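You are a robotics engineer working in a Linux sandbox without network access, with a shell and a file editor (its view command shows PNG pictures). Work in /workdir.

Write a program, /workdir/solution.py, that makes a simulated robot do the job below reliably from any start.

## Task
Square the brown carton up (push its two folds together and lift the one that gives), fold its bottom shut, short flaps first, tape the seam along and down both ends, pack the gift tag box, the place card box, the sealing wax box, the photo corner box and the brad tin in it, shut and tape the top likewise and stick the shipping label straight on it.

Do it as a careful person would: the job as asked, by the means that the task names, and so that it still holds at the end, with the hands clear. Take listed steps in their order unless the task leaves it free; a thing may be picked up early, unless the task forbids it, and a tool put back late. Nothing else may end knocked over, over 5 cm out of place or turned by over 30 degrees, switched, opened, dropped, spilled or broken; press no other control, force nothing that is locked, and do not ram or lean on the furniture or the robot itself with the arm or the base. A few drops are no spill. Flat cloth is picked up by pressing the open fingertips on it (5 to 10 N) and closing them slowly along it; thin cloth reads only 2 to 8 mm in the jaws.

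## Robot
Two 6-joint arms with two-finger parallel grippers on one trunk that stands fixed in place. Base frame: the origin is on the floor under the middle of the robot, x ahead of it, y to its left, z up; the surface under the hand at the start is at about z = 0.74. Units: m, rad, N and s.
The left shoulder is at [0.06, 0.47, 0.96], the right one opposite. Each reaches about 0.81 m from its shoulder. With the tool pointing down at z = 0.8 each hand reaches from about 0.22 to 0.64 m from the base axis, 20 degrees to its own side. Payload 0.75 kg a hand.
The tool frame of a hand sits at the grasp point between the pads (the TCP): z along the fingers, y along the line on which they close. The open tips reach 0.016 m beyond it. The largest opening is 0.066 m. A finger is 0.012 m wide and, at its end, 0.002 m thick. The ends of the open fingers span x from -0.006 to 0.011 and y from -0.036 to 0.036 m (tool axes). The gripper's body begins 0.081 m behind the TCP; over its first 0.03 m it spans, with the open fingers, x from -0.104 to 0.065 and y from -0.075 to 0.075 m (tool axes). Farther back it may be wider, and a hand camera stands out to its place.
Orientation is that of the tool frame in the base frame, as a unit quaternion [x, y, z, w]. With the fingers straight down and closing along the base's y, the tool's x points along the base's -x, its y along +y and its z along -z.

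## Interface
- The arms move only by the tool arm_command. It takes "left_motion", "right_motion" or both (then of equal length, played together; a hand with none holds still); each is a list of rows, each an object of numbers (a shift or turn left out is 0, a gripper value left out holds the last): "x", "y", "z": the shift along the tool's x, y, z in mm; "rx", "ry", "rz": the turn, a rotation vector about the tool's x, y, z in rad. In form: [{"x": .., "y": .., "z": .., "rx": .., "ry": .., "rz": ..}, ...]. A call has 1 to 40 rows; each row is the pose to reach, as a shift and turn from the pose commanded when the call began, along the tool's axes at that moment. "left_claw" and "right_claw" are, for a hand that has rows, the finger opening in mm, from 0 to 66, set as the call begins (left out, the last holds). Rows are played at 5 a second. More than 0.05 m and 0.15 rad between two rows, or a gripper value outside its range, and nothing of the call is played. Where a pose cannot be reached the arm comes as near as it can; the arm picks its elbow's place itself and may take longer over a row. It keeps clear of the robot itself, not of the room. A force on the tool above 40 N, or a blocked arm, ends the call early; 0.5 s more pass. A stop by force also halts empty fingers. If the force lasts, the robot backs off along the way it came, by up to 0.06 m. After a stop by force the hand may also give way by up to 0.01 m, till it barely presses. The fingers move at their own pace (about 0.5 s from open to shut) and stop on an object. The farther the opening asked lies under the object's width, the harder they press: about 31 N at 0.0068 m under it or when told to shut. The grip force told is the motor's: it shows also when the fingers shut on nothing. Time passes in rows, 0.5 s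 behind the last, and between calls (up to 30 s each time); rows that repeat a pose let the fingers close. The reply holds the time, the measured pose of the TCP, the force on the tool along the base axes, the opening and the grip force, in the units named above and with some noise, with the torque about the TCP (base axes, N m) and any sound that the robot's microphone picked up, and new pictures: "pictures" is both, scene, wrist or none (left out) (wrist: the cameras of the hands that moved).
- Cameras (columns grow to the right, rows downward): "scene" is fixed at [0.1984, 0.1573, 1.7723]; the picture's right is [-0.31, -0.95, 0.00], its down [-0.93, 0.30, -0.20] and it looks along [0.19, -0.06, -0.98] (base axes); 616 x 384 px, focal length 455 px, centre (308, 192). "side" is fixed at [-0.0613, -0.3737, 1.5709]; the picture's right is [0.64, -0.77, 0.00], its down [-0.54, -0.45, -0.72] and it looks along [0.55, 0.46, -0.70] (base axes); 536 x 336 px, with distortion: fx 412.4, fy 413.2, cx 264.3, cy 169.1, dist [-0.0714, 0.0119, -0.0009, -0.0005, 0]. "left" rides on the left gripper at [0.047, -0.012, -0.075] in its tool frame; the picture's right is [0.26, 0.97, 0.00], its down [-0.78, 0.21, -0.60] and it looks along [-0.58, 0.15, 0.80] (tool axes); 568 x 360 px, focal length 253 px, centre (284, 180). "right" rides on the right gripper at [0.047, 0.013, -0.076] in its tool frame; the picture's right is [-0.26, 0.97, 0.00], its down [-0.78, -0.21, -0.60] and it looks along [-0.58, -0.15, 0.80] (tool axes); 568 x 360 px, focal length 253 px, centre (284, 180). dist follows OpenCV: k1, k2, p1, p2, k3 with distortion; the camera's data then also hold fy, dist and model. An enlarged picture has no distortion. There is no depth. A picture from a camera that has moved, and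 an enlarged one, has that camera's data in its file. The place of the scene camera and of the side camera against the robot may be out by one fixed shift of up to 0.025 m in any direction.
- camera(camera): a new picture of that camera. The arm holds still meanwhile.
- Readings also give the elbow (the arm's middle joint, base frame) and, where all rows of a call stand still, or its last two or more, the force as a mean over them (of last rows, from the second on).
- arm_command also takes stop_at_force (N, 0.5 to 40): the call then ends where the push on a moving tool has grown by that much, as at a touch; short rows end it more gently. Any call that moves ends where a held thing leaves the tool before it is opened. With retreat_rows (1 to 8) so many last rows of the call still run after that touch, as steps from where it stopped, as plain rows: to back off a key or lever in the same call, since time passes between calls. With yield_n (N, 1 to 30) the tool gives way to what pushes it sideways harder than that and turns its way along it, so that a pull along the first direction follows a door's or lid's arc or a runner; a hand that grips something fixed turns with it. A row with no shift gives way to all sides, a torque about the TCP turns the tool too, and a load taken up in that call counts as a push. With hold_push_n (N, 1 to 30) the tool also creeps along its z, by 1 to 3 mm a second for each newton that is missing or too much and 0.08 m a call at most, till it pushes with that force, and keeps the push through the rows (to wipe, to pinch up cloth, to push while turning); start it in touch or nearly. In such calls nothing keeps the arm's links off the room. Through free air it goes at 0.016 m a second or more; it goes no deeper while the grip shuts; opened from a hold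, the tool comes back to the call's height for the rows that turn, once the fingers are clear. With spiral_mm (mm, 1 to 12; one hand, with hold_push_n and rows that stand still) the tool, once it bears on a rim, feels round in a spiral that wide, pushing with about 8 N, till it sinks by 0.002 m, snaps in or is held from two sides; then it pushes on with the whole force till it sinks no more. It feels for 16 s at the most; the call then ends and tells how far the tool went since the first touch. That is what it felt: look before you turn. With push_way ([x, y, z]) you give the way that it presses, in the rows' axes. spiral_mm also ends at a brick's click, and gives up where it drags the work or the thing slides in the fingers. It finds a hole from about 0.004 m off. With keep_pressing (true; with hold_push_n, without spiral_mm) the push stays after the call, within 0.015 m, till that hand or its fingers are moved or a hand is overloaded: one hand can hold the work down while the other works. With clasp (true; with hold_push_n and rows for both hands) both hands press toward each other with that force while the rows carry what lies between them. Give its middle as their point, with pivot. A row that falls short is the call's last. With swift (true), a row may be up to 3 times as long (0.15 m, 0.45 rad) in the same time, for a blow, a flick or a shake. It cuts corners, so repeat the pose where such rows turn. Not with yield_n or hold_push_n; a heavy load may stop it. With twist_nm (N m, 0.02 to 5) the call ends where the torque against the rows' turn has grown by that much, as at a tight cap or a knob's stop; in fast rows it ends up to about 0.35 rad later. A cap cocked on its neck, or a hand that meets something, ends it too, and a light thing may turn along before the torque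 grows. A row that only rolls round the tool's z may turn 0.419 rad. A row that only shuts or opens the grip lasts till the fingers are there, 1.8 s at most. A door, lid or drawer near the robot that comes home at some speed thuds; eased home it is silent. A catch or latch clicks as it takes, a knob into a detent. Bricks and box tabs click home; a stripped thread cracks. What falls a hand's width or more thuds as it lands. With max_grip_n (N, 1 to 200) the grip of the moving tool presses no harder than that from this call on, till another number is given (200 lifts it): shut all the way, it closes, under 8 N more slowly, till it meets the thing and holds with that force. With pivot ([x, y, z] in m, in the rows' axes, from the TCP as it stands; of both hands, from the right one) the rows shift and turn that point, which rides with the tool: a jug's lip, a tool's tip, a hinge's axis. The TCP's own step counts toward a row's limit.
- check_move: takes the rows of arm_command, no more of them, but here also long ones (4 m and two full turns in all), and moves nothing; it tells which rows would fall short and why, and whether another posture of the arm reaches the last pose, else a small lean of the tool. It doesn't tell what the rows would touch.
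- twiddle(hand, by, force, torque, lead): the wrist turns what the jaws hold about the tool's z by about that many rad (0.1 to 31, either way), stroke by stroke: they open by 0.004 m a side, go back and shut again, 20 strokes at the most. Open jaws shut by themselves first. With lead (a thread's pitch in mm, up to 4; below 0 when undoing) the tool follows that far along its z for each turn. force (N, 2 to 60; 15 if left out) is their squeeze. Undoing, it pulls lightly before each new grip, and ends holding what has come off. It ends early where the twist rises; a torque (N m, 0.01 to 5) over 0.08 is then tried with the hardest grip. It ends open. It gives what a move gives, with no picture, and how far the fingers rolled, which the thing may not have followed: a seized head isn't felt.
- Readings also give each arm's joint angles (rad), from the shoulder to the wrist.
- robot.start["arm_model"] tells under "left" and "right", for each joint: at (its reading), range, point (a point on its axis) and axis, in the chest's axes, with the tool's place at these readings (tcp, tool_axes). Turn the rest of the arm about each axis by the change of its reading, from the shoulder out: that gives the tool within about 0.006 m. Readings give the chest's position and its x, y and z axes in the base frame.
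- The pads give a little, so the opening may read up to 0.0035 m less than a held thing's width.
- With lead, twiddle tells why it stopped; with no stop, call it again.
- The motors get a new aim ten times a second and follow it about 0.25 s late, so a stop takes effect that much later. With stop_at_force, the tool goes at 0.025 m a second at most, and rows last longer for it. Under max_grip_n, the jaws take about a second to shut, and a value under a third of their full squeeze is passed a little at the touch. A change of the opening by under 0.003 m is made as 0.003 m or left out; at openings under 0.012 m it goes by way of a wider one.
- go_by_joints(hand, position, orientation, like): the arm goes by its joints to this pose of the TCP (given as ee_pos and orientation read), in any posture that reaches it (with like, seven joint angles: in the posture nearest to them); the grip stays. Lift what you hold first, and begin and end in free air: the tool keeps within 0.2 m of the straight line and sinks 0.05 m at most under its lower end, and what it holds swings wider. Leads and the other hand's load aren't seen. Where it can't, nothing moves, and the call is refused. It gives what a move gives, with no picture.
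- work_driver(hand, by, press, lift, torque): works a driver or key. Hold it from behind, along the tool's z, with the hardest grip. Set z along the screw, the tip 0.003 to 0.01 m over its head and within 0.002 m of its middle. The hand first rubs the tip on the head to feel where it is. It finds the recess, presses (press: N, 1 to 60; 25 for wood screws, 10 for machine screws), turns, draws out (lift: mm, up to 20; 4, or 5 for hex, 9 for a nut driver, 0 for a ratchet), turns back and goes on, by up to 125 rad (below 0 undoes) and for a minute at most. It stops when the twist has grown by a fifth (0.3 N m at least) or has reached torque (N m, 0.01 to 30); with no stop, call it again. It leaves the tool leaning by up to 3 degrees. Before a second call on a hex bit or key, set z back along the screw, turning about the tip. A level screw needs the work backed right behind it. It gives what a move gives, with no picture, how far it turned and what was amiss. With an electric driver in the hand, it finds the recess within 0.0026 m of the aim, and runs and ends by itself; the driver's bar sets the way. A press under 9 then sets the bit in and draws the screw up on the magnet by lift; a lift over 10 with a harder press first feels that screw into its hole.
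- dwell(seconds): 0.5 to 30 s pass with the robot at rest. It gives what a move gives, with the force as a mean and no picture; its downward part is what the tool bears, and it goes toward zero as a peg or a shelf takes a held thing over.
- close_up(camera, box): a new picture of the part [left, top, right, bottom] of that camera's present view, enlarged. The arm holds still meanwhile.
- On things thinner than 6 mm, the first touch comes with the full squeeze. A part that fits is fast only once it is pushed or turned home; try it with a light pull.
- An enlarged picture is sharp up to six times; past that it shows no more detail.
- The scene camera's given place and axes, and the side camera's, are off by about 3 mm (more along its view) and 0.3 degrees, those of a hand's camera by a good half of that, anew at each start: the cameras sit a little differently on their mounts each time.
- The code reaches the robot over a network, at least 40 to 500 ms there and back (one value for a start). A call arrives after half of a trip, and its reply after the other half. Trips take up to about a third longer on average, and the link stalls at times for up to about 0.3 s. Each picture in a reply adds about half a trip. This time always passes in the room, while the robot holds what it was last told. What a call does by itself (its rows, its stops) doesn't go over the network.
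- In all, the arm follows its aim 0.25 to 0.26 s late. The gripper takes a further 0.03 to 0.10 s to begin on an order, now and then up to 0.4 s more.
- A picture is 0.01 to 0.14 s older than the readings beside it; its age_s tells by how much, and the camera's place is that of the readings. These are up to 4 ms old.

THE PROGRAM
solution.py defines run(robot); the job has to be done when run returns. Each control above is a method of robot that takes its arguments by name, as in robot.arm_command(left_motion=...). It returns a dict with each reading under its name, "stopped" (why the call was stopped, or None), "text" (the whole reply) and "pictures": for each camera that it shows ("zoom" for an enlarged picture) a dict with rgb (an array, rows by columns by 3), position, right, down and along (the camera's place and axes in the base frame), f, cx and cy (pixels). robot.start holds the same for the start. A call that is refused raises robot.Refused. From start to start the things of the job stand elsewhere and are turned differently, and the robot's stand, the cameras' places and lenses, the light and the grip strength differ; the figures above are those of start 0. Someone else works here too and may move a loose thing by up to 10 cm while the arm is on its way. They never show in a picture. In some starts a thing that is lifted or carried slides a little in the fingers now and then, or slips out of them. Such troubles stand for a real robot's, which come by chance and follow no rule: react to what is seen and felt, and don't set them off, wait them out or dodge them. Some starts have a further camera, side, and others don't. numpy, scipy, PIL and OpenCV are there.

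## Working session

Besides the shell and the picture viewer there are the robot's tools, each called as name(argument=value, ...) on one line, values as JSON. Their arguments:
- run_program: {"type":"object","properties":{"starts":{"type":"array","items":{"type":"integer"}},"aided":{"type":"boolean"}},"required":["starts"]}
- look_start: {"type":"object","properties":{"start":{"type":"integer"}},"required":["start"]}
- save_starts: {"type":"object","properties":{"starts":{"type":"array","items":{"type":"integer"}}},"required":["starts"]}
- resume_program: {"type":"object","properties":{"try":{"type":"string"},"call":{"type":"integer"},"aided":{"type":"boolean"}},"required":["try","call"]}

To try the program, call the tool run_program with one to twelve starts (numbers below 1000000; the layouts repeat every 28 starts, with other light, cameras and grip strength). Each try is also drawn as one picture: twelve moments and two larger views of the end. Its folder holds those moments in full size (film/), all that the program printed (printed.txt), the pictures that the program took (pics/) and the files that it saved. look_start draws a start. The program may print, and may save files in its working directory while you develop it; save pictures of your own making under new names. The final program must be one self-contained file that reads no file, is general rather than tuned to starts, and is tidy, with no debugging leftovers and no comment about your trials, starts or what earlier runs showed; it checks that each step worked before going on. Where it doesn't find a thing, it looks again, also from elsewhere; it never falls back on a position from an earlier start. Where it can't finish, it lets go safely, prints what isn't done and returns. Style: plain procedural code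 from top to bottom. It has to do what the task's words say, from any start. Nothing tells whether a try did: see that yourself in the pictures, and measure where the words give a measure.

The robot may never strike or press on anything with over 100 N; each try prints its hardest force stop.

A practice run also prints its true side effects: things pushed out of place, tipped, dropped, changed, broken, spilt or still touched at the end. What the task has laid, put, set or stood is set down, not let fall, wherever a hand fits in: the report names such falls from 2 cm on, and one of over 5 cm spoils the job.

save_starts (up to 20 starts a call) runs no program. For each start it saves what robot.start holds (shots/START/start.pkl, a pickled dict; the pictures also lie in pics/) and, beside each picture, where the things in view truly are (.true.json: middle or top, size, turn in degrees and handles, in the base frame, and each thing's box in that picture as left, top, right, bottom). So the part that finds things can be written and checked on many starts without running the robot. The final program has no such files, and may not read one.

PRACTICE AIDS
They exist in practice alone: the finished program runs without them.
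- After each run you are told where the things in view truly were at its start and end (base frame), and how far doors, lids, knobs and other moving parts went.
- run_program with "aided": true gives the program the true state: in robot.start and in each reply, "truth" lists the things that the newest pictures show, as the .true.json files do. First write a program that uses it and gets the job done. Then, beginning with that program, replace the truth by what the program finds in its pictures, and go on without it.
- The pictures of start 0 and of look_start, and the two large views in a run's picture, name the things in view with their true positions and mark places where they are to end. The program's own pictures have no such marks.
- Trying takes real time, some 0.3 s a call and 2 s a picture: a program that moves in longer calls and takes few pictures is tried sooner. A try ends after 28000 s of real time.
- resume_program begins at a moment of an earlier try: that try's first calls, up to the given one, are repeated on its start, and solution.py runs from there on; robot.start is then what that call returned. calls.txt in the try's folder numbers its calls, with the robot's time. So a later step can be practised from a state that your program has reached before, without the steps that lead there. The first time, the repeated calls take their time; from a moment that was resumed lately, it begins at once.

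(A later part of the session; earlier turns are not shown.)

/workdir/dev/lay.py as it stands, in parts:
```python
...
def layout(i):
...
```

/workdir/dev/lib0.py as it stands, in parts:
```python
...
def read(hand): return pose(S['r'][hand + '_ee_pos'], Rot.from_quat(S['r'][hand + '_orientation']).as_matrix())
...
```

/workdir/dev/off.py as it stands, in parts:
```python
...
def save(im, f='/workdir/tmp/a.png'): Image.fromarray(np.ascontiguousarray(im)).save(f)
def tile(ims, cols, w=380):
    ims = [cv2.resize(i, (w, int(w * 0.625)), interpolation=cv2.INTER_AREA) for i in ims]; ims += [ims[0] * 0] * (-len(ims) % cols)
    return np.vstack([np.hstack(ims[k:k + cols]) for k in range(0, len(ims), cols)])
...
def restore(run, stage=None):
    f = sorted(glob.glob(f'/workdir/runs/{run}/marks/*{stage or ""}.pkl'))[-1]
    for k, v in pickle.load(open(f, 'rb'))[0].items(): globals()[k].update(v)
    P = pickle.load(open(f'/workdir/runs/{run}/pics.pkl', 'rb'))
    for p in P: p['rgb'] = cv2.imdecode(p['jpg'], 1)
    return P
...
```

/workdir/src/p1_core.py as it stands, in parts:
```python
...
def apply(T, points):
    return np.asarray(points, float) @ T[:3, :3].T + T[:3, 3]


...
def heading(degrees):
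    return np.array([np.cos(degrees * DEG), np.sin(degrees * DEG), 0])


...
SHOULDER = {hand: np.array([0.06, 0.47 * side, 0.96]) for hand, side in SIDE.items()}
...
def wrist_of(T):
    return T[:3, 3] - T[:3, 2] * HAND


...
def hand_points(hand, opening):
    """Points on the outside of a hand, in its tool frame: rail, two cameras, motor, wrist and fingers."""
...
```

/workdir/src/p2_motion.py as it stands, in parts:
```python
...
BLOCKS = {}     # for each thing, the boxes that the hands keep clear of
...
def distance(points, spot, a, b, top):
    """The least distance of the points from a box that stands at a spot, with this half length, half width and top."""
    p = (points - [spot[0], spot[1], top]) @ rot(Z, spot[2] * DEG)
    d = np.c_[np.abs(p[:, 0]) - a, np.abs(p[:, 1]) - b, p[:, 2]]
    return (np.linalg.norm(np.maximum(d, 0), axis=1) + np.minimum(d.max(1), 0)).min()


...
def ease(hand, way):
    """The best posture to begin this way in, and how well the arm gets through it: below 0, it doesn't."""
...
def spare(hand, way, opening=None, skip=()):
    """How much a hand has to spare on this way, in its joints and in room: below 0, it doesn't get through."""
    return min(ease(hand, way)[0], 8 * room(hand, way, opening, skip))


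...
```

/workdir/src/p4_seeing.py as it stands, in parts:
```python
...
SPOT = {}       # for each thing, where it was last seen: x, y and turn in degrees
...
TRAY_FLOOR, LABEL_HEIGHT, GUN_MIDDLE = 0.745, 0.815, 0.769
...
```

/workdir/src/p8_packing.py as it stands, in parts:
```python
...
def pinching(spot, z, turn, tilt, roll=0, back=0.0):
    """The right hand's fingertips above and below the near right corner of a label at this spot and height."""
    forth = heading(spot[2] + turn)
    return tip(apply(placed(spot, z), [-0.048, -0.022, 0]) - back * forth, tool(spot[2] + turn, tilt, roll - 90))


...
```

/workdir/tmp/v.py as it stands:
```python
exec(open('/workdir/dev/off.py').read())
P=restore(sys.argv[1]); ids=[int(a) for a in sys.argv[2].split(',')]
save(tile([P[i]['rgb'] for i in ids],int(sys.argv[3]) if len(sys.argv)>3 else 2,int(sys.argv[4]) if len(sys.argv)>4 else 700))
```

View /workdir/tmp/a.png

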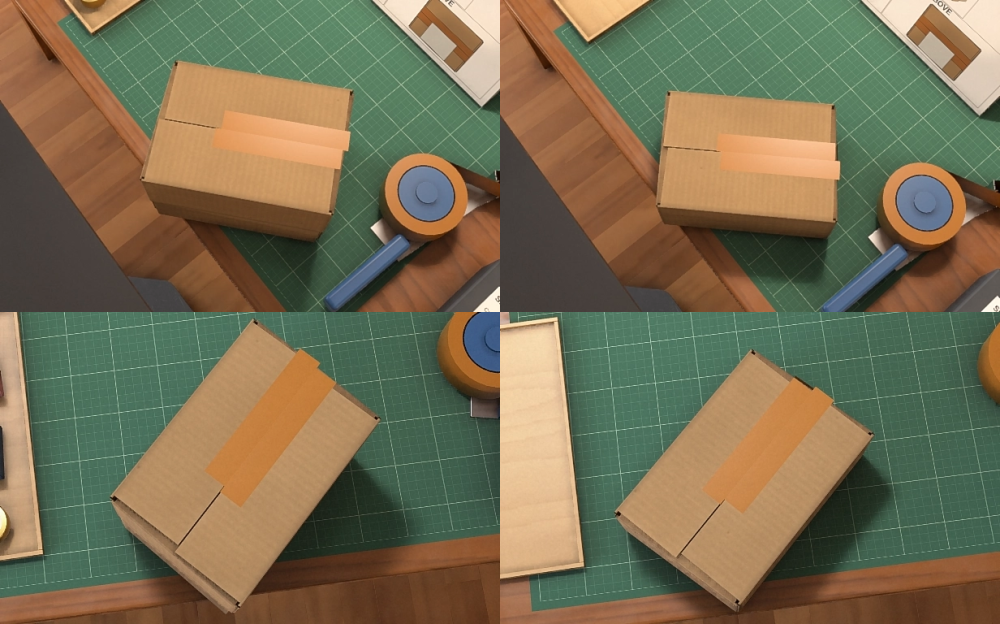

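```bash
cd /workdir && python3 tmp/q5.py 113 3 | cut -c1-200; cat tmp/q1.py; cat dev/lay.py
```

```text
1 111 404 -40 100.3 Rz 750.4>752.7 Lz 740.1 errL [10.   7.7 -4.9] errR [-16.9   6.5  -0.3] model [ 31.1   1.4 -24.1] [-35.2   6.8  -9.5] no
1 166 405 -45 102.0 Rz 750.4>752.4 Lz 742.5 errL [ 9.4  7.9 -2.5] errR [-19.9   7.8  -0.6] model [ 31.7   1.4 -25.3] [-35.2   9.   -7.7] no
1 222 405 -46 101.8 Rz 751.2>752.7 Lz 740.2 errL [10.3  7.  -4.8] errR [-19.6   5.9  -1.3] model [ 31.6   1.4 -25.2] [-35.    9.   -7.7] no
3 125 380 75 93.4 Rz 750.4>750.0 Lz 741.9 errL [11.2  7.9 -3.1] errR [-17.5  12.   -3. ] model [ 24.4   1.5 -12.4] [-32.1   6.5 -19.6] OK
4 119 390 4 91.2 Rz 750.4>748.8 Lz 741.6 errL [11.1  7.3 -3.4] errR [-15.7   8.2  -4.2] model [ 28.5   3.  -16.4] [-29.8   2.3 -15.8] OK
6 119 392 -48 101.0 Rz 749.6>752.8 Lz 742.1 errL [ 9.8  6.5 -2.9] errR [-16.8   6.7  -0.2] model [ 32.1   1.2 -25.5] [-35.1   6.7  -8.8] no
6 180 390 -49 100.0 Rz 749.0>751.7 Lz 740.4 errL [10.1  6.5 -4.6] errR [-16.4   5.6  -1.3] model [ 31.8   1.2 -25. ] [-33.9   6.5  -9.1] no
6 238 391 -49 102.5 Rz 750.7>751.5 Lz 742.0 errL [ 9.6  6.4 -3. ] errR [-16.7   5.5  -2.5] model [ 33.    1.1 -26.5] [-36.3   6.8  -8.3] OK
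7 101 379 -30 94.7 Rz 748.8>749.0 Lz 740.6 errL [11.2  6.9 -4.4] errR [-15.5   7.8  -4. ] model [ 30.    1.1 -21. ] [-28.9   4.3 -12.2] OK
8  97 403 116 81.5 Rz 748.8>745.3 Lz 745.8 errL [14.6  6.2  0.8] errR [-13.1   7.5  -7.7] model [32.5  7.  -5.8] [-33.2  -0.4 -28.5] no
8 154 401 118 81.7 Rz 748.3>746.5 Lz 743.9 errL [15.2  6.  -1.1] errR [-12.2   6.1  -6.5] model [32.   7.  -5.7] [-33.3  -0.4 -28.6] no
8 209 403 119 80.7 Rz 750.0>746.9 Lz 746.3 errL [14.4  6.3  1.3] errR [-12.9   6.9  -7.1] model [33.2  7.1 -5.4] [-33.4  -0.8 -29.2] no
9 104 407 -55 90.8 Rz 750.4>751.0 Lz 740.2 errL [13.3  7.  -4.8] errR [-13.5   6.2  -2. ] model [ 31.8   5.6 -20. ] [-28.4   2.9 -12. ] OK
10 117 449 32 95.6 Rz 749.9>748.6 Lz 742.0 errL [10.2  8.9 -3. ] errR [-17.1   6.3  -4.4] model [ 30.2   4.5 -16.3] [-39.8   9.1 -15.9] OK
11 119 360 3 98.8 Rz 749.6>748.4 Lz 741.3 errL [10.8  6.8 -3.7] errR [-15.9   5.6  -4.6] model [ 30.1  -2.  -20.7] [-30.7   3.7 -12.8] OK
12 124 392 -19 95.2 Rz 750.8>749.9 Lz 739.5 errL [12.5  5.7 -5.5] errR [-15.4   7.5  -3.1] model [ 29.4   1.6 -20. ] [-30.6   5.1 -12.5] OK
14 147 377 68 95.3 Rz 750.2>748.7 Lz 741.8 errL [10.5  7.5 -3.2] errR [-17.3   8.6  -4.3] model [ 24.8  -0.4 -14. ] [-32.8   7.2 -18.4] OK
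15  92 385 55 93.8 Rz 749.9>750.4 Lz 742.5 errL [12.   8.2 -2.5] errR [-17.1  11.7  -2.6] model [ 25.6   0.9 -14.2] [-32.    4.3 -18.3] OK
exec(open('/workdir/dev/lay.py').read())
_hp=hand_points
def hand_points(hand, opening):
    o=opening/2+0.002
    return np.vstack([_hp(hand,opening), corners((-0.004,0.008),(-o,o),(0.016,)), corners((-0.007,0.0105),(-o-0.003,o+0.003),(0.008,))])
for i in range(0,28):
    layout(i); STATE['stance']='flat'; plan_middle(); x=PLACE['middle'][0]; t0=time.time()
    def margins(spot):
        return [8*floor_room(spot)]+[max(spare(hand, way[2:], 0, ('table','carton')) for way in fold_ways(spot,hand)[1::2]) for hand in SIDE]+[0.25-0.01*abs(spot[2]-90), 0.2-3*abs(spot[0]-x)]
    old=max((np.array([x, y, 90]) for y in SPOT['tray'][1] - np.arange(0.3, 0.37, 0.005)), key=lambda s: min(margins(s)))
    g=best_plan(margins,[(x+dx,SPOT['tray'][1]-y,t) for dx in (-0.03,0,0.03) for y in (0.32,0.34) for t in (82,90,98)],[0.015,0.01,4])
    print(i,'mid',PLACE['middle'][:2],'gun',np.round(SPOT['tape gun'],2),'tray',np.round(SPOT['tray'],2),'| old',np.round(margins(old)[:3],2),'new',np.round(g,3),np.round(margins(g)[:3],2),'%.1f'%(time.time()-t0))
exec(open('/workdir/dev/off.py').read())
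import json
def truth(i):
    D={}
    for f in glob.glob(f'/workdir/shots/{i}/pics/*.true.json'):
        d=json.load(open(f)); D.update({t['name']:t for t in (d if isinstance(d,list) else d['things'])})
    return D
def layout(i):
    "fill SPOT/BLOCKS from the truth of a saved start"
    D=truth(i); BLOCKS.clear(); SPOT.clear(); PLACE.clear(); STATE['taped']=False
    BLOCKS['table'] = [((0.9, 0, 0), 0.8, 2.0, TABLE)]
    BLOCKS['trunk'] = [((-0.2, 0, 0), 0.37, 0.62, 0.833)] + [((*s[:2], 0), 0.075, 0.075, 1.0) for s in SHOULDER.values()]
    if 'order tray' not in D:
        c=np.mean([D[n]['centre'] for n in ITEMS if n in D],0); D['order tray']=dict(centre=c,yaw=0)
    if 'blue tape gun' not in D:
        c=D['order tray']['centre']; r=np.random.RandomState(i); D['blue tape gun']=dict(yaw=r.uniform(-15,15),handles=[[c[0]-0.085+r.uniform(-.02,.02),c[1]-0.615+r.uniform(-.015,.015),0.769]])
    g=D['blue tape gun']; h=np.array(g['handles'][0]); R=frame(-Z,-heading(g['yaw'])); remember('tape gun',np.r_[(h+R@[0.106-0.235,0.06-0.033,0])[:2],g['yaw']])
    t=D['order tray']; remember('tray',np.r_[t['centre'][:2],wrap(t['yaw'],90)])
    l=D.get('shipping label')
    if l: remember('label',np.r_[l['centre'][:2],wrap(l['yaw']+90*(l['size'][1]>l['size'][0]),180)])
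    for n in ITEMS:
        if n in D: remember(n,np.r_[D[n]['centre'][:2],wrap(D[n]['yaw']+90*(D[n]['size'][1]>D[n]['size'][0]),180)])
    CAMERA.clear(); s=pickle.load(open(f'/workdir/shots/{i}/start.pkl','rb')); p=conv('scene',s['pictures']['scene']); balance_on_mat([p]); CAMERA['scene']['whole']=p
    STATE['mat']=np.array([0.475+0.05*round((t['centre'][0]-0.435)/0.05),t['centre'][1]-0.345]); find_leaflet()
    for h in SIDE: ARM[h]['q']=HOME.copy()
    return D
```

```bash
cd /workdir && grep -A14 "MARK square_up" runs/113_start3/log.txt | cut -c1-190; grep -B3 -A12 "MARK stand_on_top" runs/113_start3/log.txt | cut -c1-190 | tail -14; echo; grep -A40 "MARK pack" runs/113_start6/log.txt | cut -c1-200
```

```text
  71 MARK square_up call 50 real 42
  87 carton 21 flat [402  52] 103.8 [90  0  0  0  0] m0.59 d [ 0 -1] 
  96 carton 22 flat [386  74] 96.9 [90  0  0  0  0] m0.56 d [ 9 -4] 
 100 carton 23 flat [386  72] 96.6 [90  0  0  0  0] m0.58 d [ 0 -1] 
 108 carton 24 flat [380  75] 93.4 [90  0  0  0  0] m0.56 d [ 2 -3] 
 114 carton 25 flat [380  75] 93.4 [90  0  0  0  0] m0.94 d [0 0] 
 146 carton 26 lying [390  89] 92.6 [76  2 -2  0 -1] m0.95 d [ 14 -45] 
 146 carton 26 lying [390  90] 92.4 [75  1  0 -1  0] m0.95 d [ 14 -45] 
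 146 carton 26 lying [390  89] 91.9 [75  1  1 -1 -1] m0.95 d [ 14 -45] 
 146 carton 26 lying [390  89] 91.9 [74  0  2 -1  0] m0.94 d [ 14 -45] 
 146 carton 27 lying [390  89] 92.6 [76  1 -3  0  0] m0.95 d [0 0] 
 146 MARK stand_on_top call 89 real 84
 160 carton 28 lying [389  89] 92.6 [76  1 -2  0  0] m0.95 d [0 0] {'lw': 74}
 165 STOP arm_command stopped in row 1 (right hand): the force on the tool passed its limit at 47 l [389 226 854] F[-1  0  1] r [401 -43 871] F[-1 -2  3]
 166 FAILED stand_on_top stand_on_top Failed stopped in row 1 (right hand): the force on the tool passed its limit at 47 N (t ['stand_on_top:1338', 'turn_over:1328', 'settle:506', 'play:2088
 146 carton 27 lying [390  89] 92.6 [76  1 -3  0  0] m0.95 d [0 0] 
 146 MARK stand_on_top call 89 real 84
 160 carton 28 lying [389  89] 92.6 [76  1 -2  0  0] m0.95 d [0 0] {'lw': 74}
 165 STOP arm_command stopped in row 1 (right hand): the force on the tool passed its limit at 47 l [389 226 854] F[-1  0  1] r [401 -43 871] F[-1 -2  3]
 166 FAILED stand_on_top stand_on_top Failed stopped in row 1 (right hand): the force on the tool passed its limit at 47 N (t ['stand_on_top:1338', 'turn_over:1328', 'settle:506', 'play:2088
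 193 carton 29 lying [389  90] 92.6 [74  3 -1  1  0] m0.95 d [0 1] {'lw': 72}
 199 STOP arm_command stopped in row 1 (right hand): the force on the tool passed its limit at 53 l [387 226 855] F[ 1 -1  0] r [401 -44 872] F[-3 -1  3]
 201 FAILED stand_on_top stand_on_top Failed stopped in row 1 (right hand): the force on the tool passed its limit at 53 N (t ['stand_on_top:1338', 'turn_over:1328', 'settle:506', 'play:2088
 229 carton 30 lying [388  89] 92.6 [74  2 -4  3  0] m0.95 d [-1 -1] {'lw': 71}
 234 STOP arm_command stopped in row 1 (right hand): the force on the tool passed its limit at 42 l [386 226 852] F[ 0  1 -1] r [401 -43 870] F[-3 -1  4]
 236 FAILED stand_on_top stand_on_top Failed stopped in row 1 (right hand): the force on the tool passed its limit at 42 N (t ['stand_on_top:1338', 'turn_over:1328', 'settle:506', 'play:2088
 263 carton 31 lying [388  90] 92.1 [72  1 -2  1  0] m0.95 d [0 1] {'lw': 70}
 289 carton 32 inverted [392 159] 90.5 [90  0  4  2 -1] m0.90 d [2 2] 
 289 MARK fold_shut call 163 real 136

 882 MARK pack call 453 real 493
 882 gift tag box scene 105 [581 327] -3.8 m0.64
 882 gift tag box scene 106 [581 327] -2.8 m0.66
 890 carton 107 upright [403 -51] 88.0 [94 -1  0  0  0] m0.86 d [2 0] {'fb': 90, 'lb': 94, 'bb': 90, 'lw': 87, 'rb': 96}
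 909 carton 108 upright [373  38] 90.0 [95  0  7 -5  0] m0.61 d [4 0] 
 914 gift tag box left 109 [581 326] -2.8 m0.78
 925 carton 110 upright [374  38] 89.5 [95  0  8 -6  0] m0.62 d [1 1] {'rb': 96}
 944 sealing wax box scene 111 [446 327] 1.8 m0.59
 944 sealing wax box scene 112 [446 327] 1.8 m0.68
 951 sealing wax box left 113 [445 327] 3.0 m0.72
 958 carton 114 upright [374  36] 89.5 [95  0  6 -2  0] m0.51 d [ 0 -2] {'rb': 96}
 978 place card box scene 115 [580 236] 3.2 m0.57
 978 place card box scene 116 [580 236] 2.5 m0.60
 985 place card box left 117 [581 236] 3.0 m0.62
 992 STOP arm_command stopped in row 1 (left hand): the force on the tool passed its limit at 40  l [614 234 776] F[-12   5   2] r [ 253 -699 1014] F[0 0 1]
 993 FAILED pack pack Failed stopped in row 1 (left hand): the force on the tool passed its limit at 40 N (th ['pack:1908', 'pack_one:1869', 'settle:506', 'play:2088', 'play:395', 'carry_on:408']
1000 place card box scene 118 [577 292] 1.5 m0.68
1000 place card box scene 119 [577 292] 0.5 m0.70
1006 place card box left 120 [577 292] 0.8 m0.56
1018 carton 121 upright [371  34] 91.3 [93 -1  5 -4  0] m0.48 d [-3 -2] {'rb': 90}
1035 photo corner box scene 122 [472 236] -1.2 m0.07
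1035 photo corner box scene 123 [472 236] -3.0 m0.10
1035 photo corner box scene 124 [473 237] -3.0 m0.01
1035 photo corner box scene 125 [472 237] -3.8 m0.10
1035 FAILED pack pack Failed the photo corner box is not to be seen ['pack:1906', 'look_for:982']
1039 photo corner box scene 126 [472 236] -1.2 m0.07
1039 photo corner box scene 127 [472 236] -3.0 m0.10
1039 photo corner box scene 128 [473 236] -4.2 m0.00
1039 photo corner box scene 129 [471 236] -4.2 m0.10
1039 FAILED pack pack Failed the photo corner box is not to be seen ['pack:1906', 'look_for:982']
1039 photo corner box scene 130 [472 236] -1.2 m0.07
1039 photo corner box scene 131 [472 236] -3.0 m0.10
1039 photo corner box scene 132 [473 236] -4.2 m0.01
1039 photo corner box scene 133 [471 236] -4.2 m0.10
1039 FAILED pack pack Failed the photo corner box is not to be seen ['pack:1906', 'look_for:982']
```

```bash
cd /workdir && grep -A22 "MARK stick_label" runs/113_start7/log.txt | cut -c1-260; echo; grep -A12 "MARK fold_shut" runs/113_start10/log.txt | cut -c1-220
```

```text
1236 MARK stick_label call 729 real 736
1236 label scene 186 [ 360 -466] -35.0 m0.90
1236 label scene 187 [ 360 -466] -35.0 m0.90
1244 SHORT right hand out of reach, approached as far as the arm can: row 2 (row 2: the arm would meet the robot's body; 
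1244 REFUSED go_by_joints right it found no way there; nothing moved [-1.09  0.02  2.68  1.07  1.33  2.01] [-1.07  0.1   0.    2.69  1.1   1.28  1.94]
1244 FAILED stick_label stick_label Failed the right arm found no way ['stick_label:1966', 'peel_label:1950', 'go:437', 'play:2088', 'play:395', 'carry_on:412', 'hop:335']
1253 label scene 188 [ 360 -466] -35.0 m0.90
1253 label scene 189 [ 360 -466] -35.0 m0.90
1260 SHORT right hand out of reach, approached as far as the arm can: row 2 (row 2: the arm would meet the robot's body; 
1260 REFUSED go_by_joints right it found no way there; nothing moved [-1.08  0.02  2.68  1.07  1.33  2.01] [-1.07  0.1   0.    2.69  1.1   1.28  1.94]
1260 FAILED stick_label stick_label Failed the right arm found no way ['stick_label:1966', 'peel_label:1950', 'go:437', 'play:2088', 'play:395', 'carry_on:412', 'hop:335']
1269 label scene 190 [ 360 -466] -35.0 m0.90
1269 label scene 191 [ 360 -466] -35.0 m0.90
1276 SHORT right hand out of reach, approached as far as the arm can: row 2 (row 2: the arm would meet the robot's body; 
1276 REFUSED go_by_joints right it found no way there; nothing moved [-1.08  0.01  2.68  1.07  1.33  2.01] [-1.07  0.1   0.    2.69  1.1   1.28  1.94]
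1276 FAILED stick_label stick_label Failed the right arm found no way ['stick_label:1966', 'peel_label:1950', 'go:437', 'play:2088', 'play:395', 'carry_on:412', 'hop:335']
1285 label scene 192 [ 360 -466] -35.0 m0.90
1285 label scene 193 [ 360 -466] -35.0 m0.90
1292 SHORT right hand out of reach, approached as far as the arm can: row 2 (row 2: the arm would meet the robot's body; 
1292 REFUSED go_by_joints right it found no way there; nothing moved [-1.08  0.02  2.68  1.08  1.32  2.01] [-1.07  0.1   0.    2.69  1.1   1.29  1.94]
1292 FAILED stick_label stick_label Failed the right arm found no way ['stick_label:1966', 'peel_label:1950', 'go:437', 'play:2088', 'play:395', 'carry_on:412', 'hop:335']

 183 MARK fold_shut call 95 real 99
 193 carton 27 inverted [453  47] 90.8 [88 -1 -2  2  8] m0.77 d [ 0 -2] {'lw': 88}
 216 carton 28 inverted [421 -25] 136.1 [79 -2 14  4 -3] m0.83 d [ 5 -6] 
 226 carton 29 inverted [423 -27] 136.4 [77 -2  1  3  0] m0.85 d [ 3 -2] {'lw': 78}
 238 STOP arm_command stopped in row 3 (right hand): the held thing left the tool; the commanded  l [357  63 885] F[-1  0  0] r [525 -72 892] F[-2 -1 -1]
 241 STOP go_by_joints stopped (left hand): the held thing left the tool; the commanded pose is no l [357  64 885] F[ 1 -3  2] r [525 -72 892] F[-1 -1  0]
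 245 STOP arm_command stopped in row 1 (left hand): the held thing left the tool; the commanded p l [357  63 885] F[-1  0  2] r [525 -74 891] F[-1  0  0]
 262 carton 30 inverted [420 -20] 131.1 [89 -1 90  0 94] m0.87 d [-4  7] 
 262 FAILED fold_shut fold_shut Failed the left hand cannot reach [0.51 0.07 1.04] ['fold_shut:1489', 'fold_long_flaps:1470', 'come_near:1121', 'approach:488']
 278 carton 31 inverted [421 -20] 130.9 [89  0 90  0 95] m0.88 d [1 0] {'lb': 96, 'lw': 89, 'rb': 96}
 290 STOP arm_command stopped in row 2 (left hand): the held thing left the tool; the commanded p l [366  76 884] F[ 2 -3  1] r [515 -78 884] F[0 0 0]
 295 STOP arm_command stopped in row 1 (left hand): the held thing left the tool; the commanded p l [364  74 884] F[ 1 -2  2] r [520 -78 887] F[-1  0  0]
 297 STOP go_by_joints stopped (left hand): the held thing left the tool; the commanded pose is no l [364  74 884] F[ 0 -1  1] r [519 -77 887] F[ 0 -1 -1]
```

```bash
cd /workdir && for s in 1 3 4 6 7 8 9 10 11 12 14 15; do echo -n "$s: "; grep -B1 -m1 " lying " runs/113_start$s/log.txt | cut -c6-75 | tr '\n' '|'; echo; done; awk '$1>120 && $1<147' runs/113_start3/moves.txt | cut -c1-110; python3 tmp/v.py runs/113_start6 122,123,117,120 2 500
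```

```text
1: carton 40 flat [403 -39] 100.3 [90  0  0  0  0] m0.98 d [0 0] |carton 41 lying [389 -51] 103.3 [ 40  32   1 -36  25] m0.90 d [ -4 -72|
3: carton 25 flat [380  75] 93.4 [90  0  0  0  0] m0.94 d [0 0] |carton 26 lying [390  89] 92.6 [76  2 -2  0 -1] m0.95 d [ 14 -45] |
4: carton 22 flat [390   4] 91.2 [90  0  0  0  0] m0.98 d [-1 -2] |carton 23 lying [378  11] 91.2 [76  1  0  0 -1] m0.96 d [-13  -4] |
6: carton 31 flat [391 -49] 102.5 [90  0  0  0  0] m0.81 d [0 1] |carton 32 lying [390 -61] 102.0 [80 -1  1  0  1] m0.83 d [ -1 -12] |
7: carton 23 flat [379 -30] 94.7 [90  0  0  0  0] m0.96 d [ 0 -1] |carton 24 lying [364  17] 94.9 [ 79  -4 -10   2   1] m0.90 d [-10 -14]|
8: carton 45 flat [402 119] 80.2 [90  0  0  0  0] m0.83 d [ 0 -1] |carton 46 lying [340  -6] 84.7 [ 91   1 -12   0  -2] m0.71 d [ -62 -12|
9: carton 23 flat [407 -55] 90.8 [90  0  0  0  0] m0.91 d [ 0 -2] |carton 24 lying [400 -55] 90.3 [75  1 -3 -3  0] m0.93 d [-7 -5] |
10: carton 23 flat [449  32] 95.6 [90  0  0  0  0] m0.90 d [-1  1] |carton 24 lying [444  31] 95.4 [76  2 -3  0  0] m0.92 d [-6 -6] |
11: carton 22 flat [360   3] 98.8 [90  0  0  0  0] m0.93 d [ 1 -1] |carton 23 lying [336  54] 96.3 [76  0 -2  3 -2] m0.87 d [-15  -7] |
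12: carton 22 flat [392 -19] 95.2 [90  0  0  0  0] m0.98 d [ 0 -1] |carton 23 lying [379  36] 95.0 [76  1 -2  5 -1] m0.97 d [-8 -5] |
14: carton 27 flat [377  68] 95.3 [90  0  0  0  0] m0.97 d [ 0 -2] |carton 28 lying [362 120] 91.6 [78  0 -6 -4  2] m0.94 d [-9 -9] |
15: carton 22 flat [385  55] 93.8 [90  0  0  0  0] m0.96 d [ 0 -1] |carton 23 lying [384 115] 98.3 [73  1 -1  0 -1] m0.96 d [ 3 -1] |
 120.3 78 l [343 265 742] err [ 2.5 -0.2  0.1] push [0. 0. 0.] F [-3.  2.  4.] w0.0
 121.3 79 r [ 366 -119  750] err [ 2.1 -1.6  0.4] push [0. 0. 0.] F [-2. -3.  5.] w0.0
 123.2 80 l [342 249 743] err [ 1.6  2.4 -0.6] push [0. 0. 0.] F [-7. 10.  9.] w0.0
 124.8 81 l [338 238 745] err [ 7.2 11.6 -3.1] push [0. 0. 0.] F [ 6. 19. -2.] w0.0
 124.8 81 r [ 358 -105  753] err [ 13.  -16.8  -3. ] push [0. 0. 0.] F [ -6. -27.   8.] w0.0
 127.4 82 l [341 245 744] err [ 1.9  5.9 -2.1] push [0. 0. 0.] F [-7. 11.  4.] w0.0
 127.4 82 r [361 -97 808] err [  9.2 -10.4   0.6] push [0. 0. 0.] F [  0. -10.  -5.] w0.0
 132.9 83 l [342 249 746] err [ 3.9  6.6 -3. ] push [0. 0. 0.] F [ 2. 11. -8.] w0.0
 132.9 83 r [354  48 889] err [ 10.3 -10.5  -4.1] push [0. 0. 0.] F [ -9. -24.   0.] w0.0
 136.1 84 l [334 388 926] err [ 0.8  0.3 -0.5] push [0. 0. 0.] F [ 0. -1. -8.] w0.0
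 141.5 85 r [358  16 938] err [-0.2  0.2 -0.8] push [0. 0. 0.] F [ 9. 12. -3.] w0.0Traceback (most recent call last):
  File "/workdir/tmp/v.py", line 2, in <module>
    P=restore(sys.argv[1]); ids=[int(a) for a in sys.argv[2].split(',')]
  File "<string>", line 40, in restore
IndexError: list index out of range
```

View /workdir/tmp/a.png

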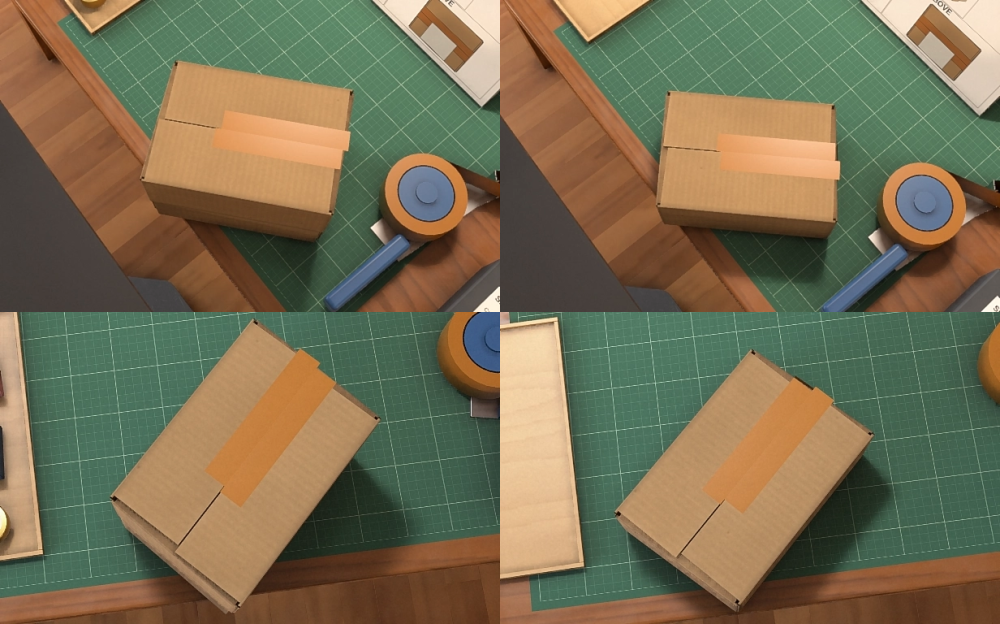

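```bash
cd /workdir && for s in 3 4 7 9 10 11 12 14 15; do echo -n "$s: "; grep -B3 -m1 -E " r \[ *[0-9]+ +-?[0-9]+ +88[89]\]" runs/113_start$s/moves.txt | sed 's/push \[[^]]*\]//; s/w0.0//' | cut -c11-80 | tail -3| tr '\n' '|'; echo; done; python3 tmp/v.py 113_start6 122,123,117,120 2 500
```

```text
3: r [361 -97 808] err [  9.2 -10.4   0.6]  F [  0. -10.  -5.] |l [342 249 746] err [ 3.9  6.6 -3. ]  F [ 2. 11. -8.] |r [354  48 889] err [ 10.3 -10.5  -4.1]  F [ -9. -24.   0.] |
4: r [ 366 -165  808] err [ 5.8 -9.1 -0.3]  F [ -2. -10.  -6.] |l [361 130 746] err [ 4.   7.1 -2.9]  F [-8. 18.  4.] |r [366 -71 889] err [  7.4 -10.4  -5.2]  F [ -8. -21.   2.] |
7: r [ 365 -201  808] err [  6.7 -10.1  -0.2]  F [  0. -10.  -8.] |l [337 143 746] err [ 2.   8.  -3.2]  F [ 4.  6. -9.] |r [354 -57 889] err [ 6.7 -9.2 -2.4]  F [ -8. -20.   1.] |
9: r [ 380 -223  808] err [ 4.2 -7.7  1.4]  F [-2. -9. -8.] |l [378  66 746] err [ 3.7  8.2 -5.6]  F [-8. 16.  4.] |r [ 381 -135  889] err [ 6.  -8.1  0.6]  F [ -9. -16.   2.] |
10: r [ 438 -141  808] err [  6.6 -11.5  -2.4]  F [ 1. -8. -6.] |l [412 151 746] err [ 4.   7.4 -3.5]  F [-11.  15.   4.] |r [431 -49 889] err [  9.2 -11.4  -3.3]  F [ -9. -18.   1.] |
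11: r [ 355 -169  808] err [ 7.8 -9.4 -0.8]  F [  0. -12.  -5.] |l [307 172 746] err [ 0.7  6.6 -2.2]  F [-2. 16. -3.] |r [336 -27 889] err [ 13.5 -15.6  -5.2]  F [ -6. -27.   0.] |
12: r [ 379 -190  808] err [ 6.9 -8.9  0.4]  F [ -2. -10.  -6.] |l [349 155 746] err [ 2.2  8.6 -4. ]  F [ 6.  6. -8.] |r [368 -46 889] err [ 7.4 -8.8 -2.9]  F [ -9. -20.   2.] |
14: r [ 363 -102  808] err [  8.9 -11.   -1.2]  F [ -0. -12.  -5.] |l [334 242 746] err [ 3.1  7.  -2.3]  F [ 4. 10. -9.] |r [352  42 889] err [ 8.5 -9.5 -4.8]  F [-10. -24.   1.] |
15: r [ 367 -115  808] err [10.  -8.7  2.7]  F [  0. -11.  -5.] |l [346 230 746] err [ 6.3  6.  -0.1]  F [ 6.  9. -8.] |r [360  30 889] err [ 11.5 -12.   -3.2]  F [ -9. -23.   1.] |
```

View /workdir/tmp/a.png

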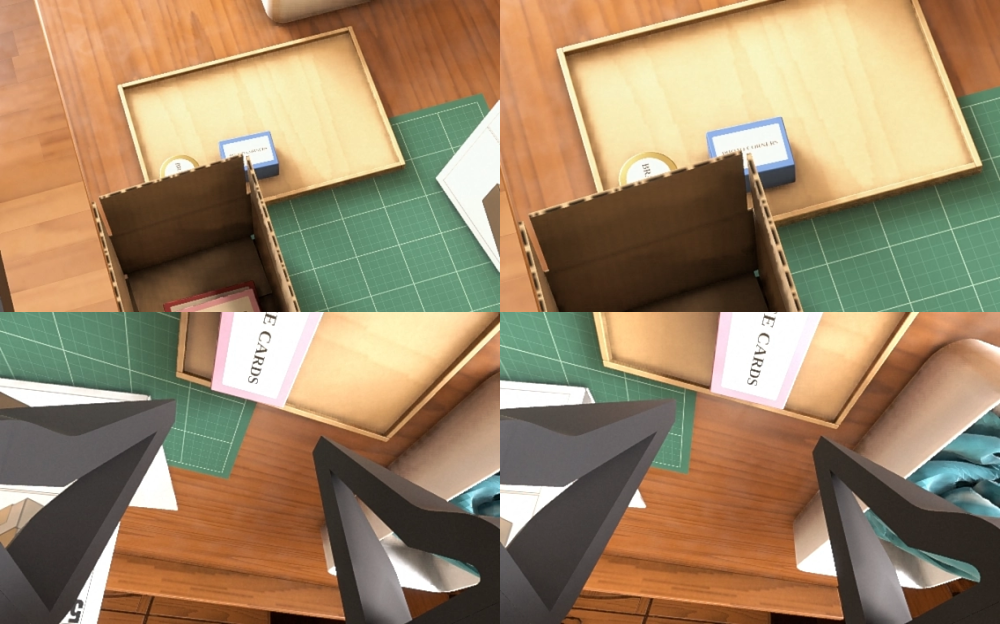

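```bash
cd /workdir && cat > tmp/l1.py <<'E'
exec(open('/workdir/dev/lay.py').read())
np.set_printoptions(precision=2,suppress=True)
for i in range(28):
    D=layout(i)
    if 'label' not in SPOT: print(i,'no label'); continue
    spot=SPOT['label']; drawn = np.r_[spot[:2] + 0.02 * heading(spot[2])[:2], spot[2]]
    out=[]
    for turn,tilt in [(65,70),(65,55),(75,70),(85,70),(85,55)]:
        way=[pinching(place, LABEL_HEIGHT + up, turn, tilt, 0, back) for place, up, back in ((spot, 0.1, 0.05), (spot, 0, 0.04), (spot, 0, 0), (spot, 0.02, 0), (drawn, 0.06, 0), (drawn, 0.2, 0))]
        w=wrist_of(way[1])-SHOULDER['right']
        out.append('%d/%d r%3.0f z%3.0f s%5.2f'%(turn,tilt,1000*np.hypot(*w[:2]),1000*w[2],spare('right',way,0.02,('feeder',))))
    print(i,np.round(spot[:2]*1000).astype(int),'%.0f'%spot[2],' | '.join(out))
E
python3 tmp/l1.py; cat > tmp/s1.py <<'E'
import glob,re,numpy as np
G=[]
for d in glob.glob('/workdir/runs/113_start*'):
    last={}
    for l in open(d+'/moves.txt'):
        m=re.match(r'\s*([\d.]+) (\d+) (.) \[([^\]]*)\] err \[([^\]]*)\] push \[([^\]]*)\].* w(.*)',l)
        if not m: continue
        p=last.get(m[3]); last[m[3]]=m
        if p and p[4]==m[4] and p[6]==m[6] and abs(float(p[7])-float(m[7]))<1 and float(m[1])-float(p[1])<1.6:
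            G.append((np.linalg.norm(np.array(p[5].split(),float)),d.split('start')[-1],p[0]))
G.sort(reverse=True); print(len(G),np.percentile([g[0] for g in G],[50,90,99]))
for g in G[:14]: print('%.1f'%g[0],g[1],g[2][:100])
E
python3 tmp/s1.py
```

```text
0 [ 472 -360] -21 65/70 r195 z-71 s 0.24 | 65/55 r208 z-21 s 0.24 | 75/70 r234 z-71 s 0.24 | 85/70 r276 z-71 s 0.24 | 85/55 r279 z-21 s 0.24
1 [ 352 -470] 12 65/70 r331 z-71 s 0.05 | 65/55 r315 z-21 s 0.24 | 75/70 r362 z-71 s 0.11 | 85/70 r390 z-71 s 0.18 | 85/55 r370 z-21 s 0.24
2 [ 409 -375] -16 65/70 r168 z-71 s-0.01 | 65/55 r172 z-21 s 0.06 | 75/70 r210 z-71 s 0.05 | 85/70 r252 z-71 s 0.11 | 85/55 r248 z-21 s 0.24
3 [ 397 -362] -8 65/70 r190 z-71 s 0.00 | 65/55 r190 z-21 s 0.06 | 75/70 r232 z-71 s 0.05 | 85/70 r273 z-71 s 0.16 | 85/55 r265 z-21 s 0.24
4 [ 345 -457] 23 65/70 r361 z-71 s 0.12 | 65/55 r343 z-21 s 0.24 | 75/70 r389 z-71 s 0.19 | 85/70 r414 z-71 s 0.10 | 85/55 r392 z-21 s 0.22
5 [ 414 -425] 0 65/70 r283 z-71 s 0.11 | 65/55 r276 z-21 s 0.24 | 75/70 r322 z-71 s 0.24 | 85/70 r359 z-71 s 0.24 | 85/55 r346 z-21 s 0.24
6 [ 439 -502] -4 65/70 r338 z-71 s 0.21 | 65/55 r329 z-21 s 0.24 | 75/70 r376 z-71 s 0.24 | 85/70 r412 z-71 s 0.24 | 85/55 r397 z-21 s 0.24
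7 [ 360 -463] -35 65/70 r111 z-71 s-0.42 | 65/55 r110 z-21 s-0.33 | 75/70 r153 z-71 s-0.43 | 85/70 r193 z-71 s-0.26 | 85/55 r185 z-21 s-0.27
8 [ 464 -325] 0 65/70 r271 z-71 s 0.24 | 65/55 r274 z-21 s 0.24 | 75/70 r314 z-71 s 0.24 | 85/70 r355 z-71 s 0.24 | 85/55 r350 z-21 s 0.24
9 [ 456 -488] -20 65/70 r259 z-71 s 0.15 | 65/55 r259 z-21 s 0.24 | 75/70 r301 z-71 s 0.22 | 85/70 r342 z-71 s 0.24 | 85/55 r333 z-21 s 0.24
10 [ 566 -380] -15 65/70 r316 z-71 s 0.24 | 65/55 r326 z-21 s 0.24 | 75/70 r357 z-71 s 0.24 | 85/70 r399 z-71 s 0.24 | 85/55 r399 z-21 s 0.24
11 [ 369 -461] 30 65/70 r407 z-71 s 0.21 | 65/55 r388 z-21 s 0.24 | 75/70 r434 z-71 s 0.11 | 85/70 r458 z-71 s 0.02 | 85/55 r436 z-21 s 0.15
12 [ 341 -435] -12 65/70 r190 z-71 s-0.29 | 65/55 r179 z-21 s-0.31 | 75/70 r227 z-71 s-0.17 | 85/70 r262 z-71 s-0.01 | 85/55 r248 z-21 s-0.02
13 [ 464 -425] 0 65/70 r321 z-71 s 0.24 | 65/55 r316 z-21 s 0.24 | 75/70 r361 z-71 s 0.24 | 85/70 r400 z-71 s 0.24 | 85/55 r388 z-21 s 0.24
14 [ 448 -367] -23 65/70 r166 z-71 s 0.11 | 65/55 r179 z-21 s 0.24 | 75/70 r206 z-71 s 0.14 | 85/70 r248 z-71 s 0.24 | 85/55 r250 z-21 s 0.24
15 [ 365 -387] 8 65/70 r260 z-71 s 0.05 | 65/55 r249 z-21 s 0.14 | 75/70 r297 z-71 s 0.08 | 85/70 r332 z-71 s 0.24 | 85/55 r316 z-21 s 0.24
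16 [ 396 -366] 3 65/70 r246 z-71 s 0.05 | 65/55 r241 z-21 s 0.24 | 75/70 r286 z-71 s 0.19 | 85/70 r325 z-71 s 0.24 | 85/55 r313 z-21 s 0.24
17 [ 474 -436] 0 65/70 r336 z-71 s 0.24 | 65/55 r331 z-21 s 0.24 | 75/70 r376 z-71 s 0.24 | 85/70 r414 z-71 s 0.24 | 85/55 r403 z-21 s 0.24
18 [ 390 -417] -19 65/70 r167 z-71 s-0.19 | 65/55 r167 z-21 s-0.12 | 75/70 r209 z-71 s-0.08 | 85/70 r249 z-71 s 0.05 | 85/55 r242 z-21 s 0.12
19 [ 486 -547] -7 65/70 r388 z-71 s 0.24 | 65/55 r380 z-21 s 0.24 | 75/70 r427 z-71 s 0.24 | 85/70 r464 z-71 s 0.24 | 85/55 r450 z-21 s 0.24
20 [ 511 -458] -1 65/70 r373 z-71 s 0.24 | 65/55 r369 z-21 s 0.24 | 75/70 r414 z-71 s 0.24 | 85/70 r453 z-71 s 0.24 | 85/55 r441 z-21 s 0.24
21 [ 509 -352] 17 65/70 r407 z-71 s 0.24 | 65/55 r402 z-21 s 0.24 | 75/70 r447 z-71 s 0.24 | 85/70 r485 z-71 s 0.24 | 85/55 r473 z-21 s 0.24
22 [ 399 -458] 15 65/70 r366 z-71 s 0.24 | 65/55 r351 z-21 s 0.24 | 75/70 r399 z-71 s 0.24 | 85/70 r429 z-71 s 0.18 | 85/55 r410 z-21 s 0.24
23 [ 357 -417] 4 65/70 r258 z-71 s 0.00 | 65/55 r246 z-21 s 0.04 | 75/70 r293 z-71 s 0.05 | 85/70 r327 z-71 s 0.13 | 85/55 r311 z-21 s 0.24
24 [ 437 -438] 18 65/70 r394 z-71 s 0.24 | 65/55 r381 z-21 s 0.24 | 75/70 r429 z-71 s 0.24 | 85/70 r460 z-71 s 0.17 | 85/55 r443 z-21 s 0.24
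25 [ 525 -532] -26 65/70 r309 z-71 s 0.24 | 65/55 r314 z-21 s 0.24 | 75/70 r351 z-71 s 0.24 | 85/70 r393 z-71 s 0.24 | 85/55 r389 z-21 s 0.24
26 [ 483 -405] 35 65/70 r490 z-71 s 0.24 | 65/55 r475 z-21 s 0.24 | 75/70 r523 z-71 s 0.10 | 85/70 r552 z-71 s-0.05 | 85/55 r532 z-21 s 0.07
27 [ 493 -509] 17 65/70 r478 z-71 s 0.24 | 65/55 r464 z-21 s 0.24 | 75/70 r512 z-71 s 0.16 | 85/70 r542 z-71 s 0.01 | 85/55 r524 z-21 s 0.12
1009 [ 2.64764046  5.66498013 12.16416604]
18.8 3  195.9 114 r [400 -48 853] err [ 0.6  4.1 18.3] push [0. 0. 0.] F [-10.  -4.  19.] w46.1
18.6 3  196.9 115 r [400 -48 853] err [ 0.4  4.3 18.1] push [0. 0. 0.] F [-1.  4. 27.] w46.1
18.2 3  162.6 96 r [400 -47 853] err [-0.9  3.9 17.8] push [0. 0. 0.] F [-10.  -6.  22.] w46.1
18.1 3  231.2 134 r [400 -47 853] err [ 0.7  2.5 17.9] push [0. 0. 0.] F [-9. -4. 19.] w46.1
17.6 3  232.2 135 r [400 -47 853] err [ 3.6  3.7 16.8] push [0. 0. 0.] F [-15.  -7.  30.] w46.1
16.8 14  970.0 495 l [306  -9 886] err [-10.1 -13.4   1.4] push [0. 0. 0.] F [-3. 10.  1.] w2.2
16.8 14  970.0 495 l [306  -9 886] err [-10.1 -13.4   1.4] push [0. 0. 0.] F [-3. 10.  1.] w2.2
15.9 14  971.1 496 l [306  -9 886] err [ -8.  -13.6   2.2] push [0. 0. 0.] F [0. 8. 1.] w2.2
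13.8 6  989.1 512 l [607 237 763] err [ 7.  -2.8 11.6] push [0. 0. 0.] F [-18.   9.  19.] w65.9
12.7 14  972.2 497 l [306  -9 886] err [ -6.3 -10.8   2. ] push [0. 0. 0.] F [  5. -12.  -6.] w2.2
12.3 6  987.9 511 l [607 237 763] err [ 1.9  0.5 12.1] push [0. 0. 0.] F [-6.  2. 17.] w65.9
11.1 10  232.7 116 r [523 -74 884] err [ 0.4  3.8 10.4] push [0. 0. 0.] F [-0.  2. 10.] w66.0
9.3 7  205.0 115 r [496 -86 884] err [-0.6  3.6  8.5] push [0. 0. 0.] F [-1.  1.  9.] w65.8
8.8 8  837.3 581 r [348 -68 750] err [4.5 2.7 7.1] push [0. 0. 0.] F [-6. -7.  6.] w0.0
```

```bash
cd /workdir; cat > tmp/l2.py <<'E'
exec(open('/workdir/dev/lay.py').read())
np.set_printoptions(precision=2,suppress=True)
for i in (7,12):
    D=layout(i); spot=SPOT['label']; print(i,{k:(v.get('centre'),v.get('size'),v.get('yaw')) for k,v in D.items() if 'label' in k})
    for turn in (65,75,85,95,105,115):
        out=[]
        for tilt in (70,55,45,35):
            way=[pinching(spot, LABEL_HEIGHT + up, turn, tilt, 0, back) for up, back in ((0.06, 0.03), (0, 0.03), (0, 0),(0.1,0))]
            pts=np.vstack([apply(T,hand_points('right',0.02)) for T in way])
            out.append('e%5.2f plate%4.0f sh%4.0f feed%4.0f'%(ease('right',way)[0],1000*distance(pts,*BLOCKS['trunk'][0]),1000*distance(pts,*BLOCKS['trunk'][2]),1000*distance(pts,*BLOCKS['feeder'][0])))
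        print(turn,' | '.join(out))
E
python3 tmp/l2.py; ls runs/113_start7/ | head -8; python3 - <<'E'
exec(open('/workdir/dev/off.py').read())
P=restore('113_start7'); a=P[186]['rgb']; b=np.array(Image.open(sorted(glob.glob('/workdir/runs/113_start7/film/*'))[-1]).convert('RGB'))
save(tile([a,b],2,600))
E
```

```text
7 {'shipping label': ([0.36, -0.463, 0.815], [0.076, 0.114, 0.0], -125.0)}
65 e 0.09 plate -16 sh -43 feed   6 | e 0.10 plate -13 sh -32 feed   8 | e 0.11 plate   1 sh -20 feed   8 | e 0.17 plate  12 sh  -6 feed   7
75 e 0.22 plate  -2 sh -43 feed   5 | e 0.22 plate  -5 sh -33 feed   5 | e 0.22 plate  11 sh -22 feed   6 | e 0.24 plate  19 sh  -8 feed   6
85 e 0.24 plate  -2 sh -32 feed  -2 | e 0.24 plate  13 sh -27 feed  -1 | e 0.24 plate  19 sh -18 feed   2 | e 0.24 plate  32 sh  -7 feed   2
95 e 0.24 plate  -2 sh -13 feed  -7 | e 0.24 plate  29 sh  -8 feed  -2 | e 0.24 plate  38 sh  -9 feed  -1 | e 0.24 plate  49 sh   0 feed   0
105 e 0.24 plate   0 sh   9 feed -11 | e 0.24 plate  29 sh  10 feed  -5 | e 0.24 plate  47 sh  11 feed  -5 | e 0.24 plate  63 sh  12 feed  -4
115 e 0.24 plate   6 sh  33 feed -11 | e 0.24 plate  34 sh  33 feed -10 | e 0.24 plate  51 sh  33 feed  -8 | e 0.24 plate  66 sh  33 feed  -7
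12 {'shipping label': ([0.341, -0.435, 0.815], [0.076, 0.114, 0.0], -102.0)}
65 e 0.24 plate  -2 sh -41 feed   6 | e 0.24 plate   1 sh -39 feed   8 | e 0.24 plate  11 sh -35 feed   8 | e 0.24 plate  20 sh -24 feed   7
75 e 0.24 plate  -2 sh -21 feed   5 | e 0.24 plate  24 sh -20 feed   5 | e 0.24 plate  27 sh -18 feed   6 | e 0.24 plate  37 sh -15 feed   6
85 e 0.24 plate   0 sh  -1 feed  -2 | e 0.24 plate  29 sh  -2 feed  -1 | e 0.24 plate  47 sh  -2 feed   2 | e 0.24 plate  58 sh  -2 feed   2
95 e 0.24 plate   5 sh  19 feed  -7 | e 0.24 plate  30 sh  20 feed  -2 | e 0.24 plate  48 sh  20 feed  -1 | e 0.24 plate  63 sh  20 feed   0
105 e 0.24 plate   8 sh  45 feed -11 | e 0.24 plate  39 sh  38 feed  -5 | e 0.24 plate  54 sh  37 feed  -5 | e 0.24 plate  68 sh  36 feed  -4
115 e 0.24 plate  31 sh  74 feed -11 | e 0.24 plate  48 sh  61 feed -10 | e 0.24 plate  64 sh  53 feed  -8 | e 0.24 plate  76 sh  48 feed  -7
calls.txt
film
film.png
log.txt
marks
moves.txt
pics
pics.pkl
```

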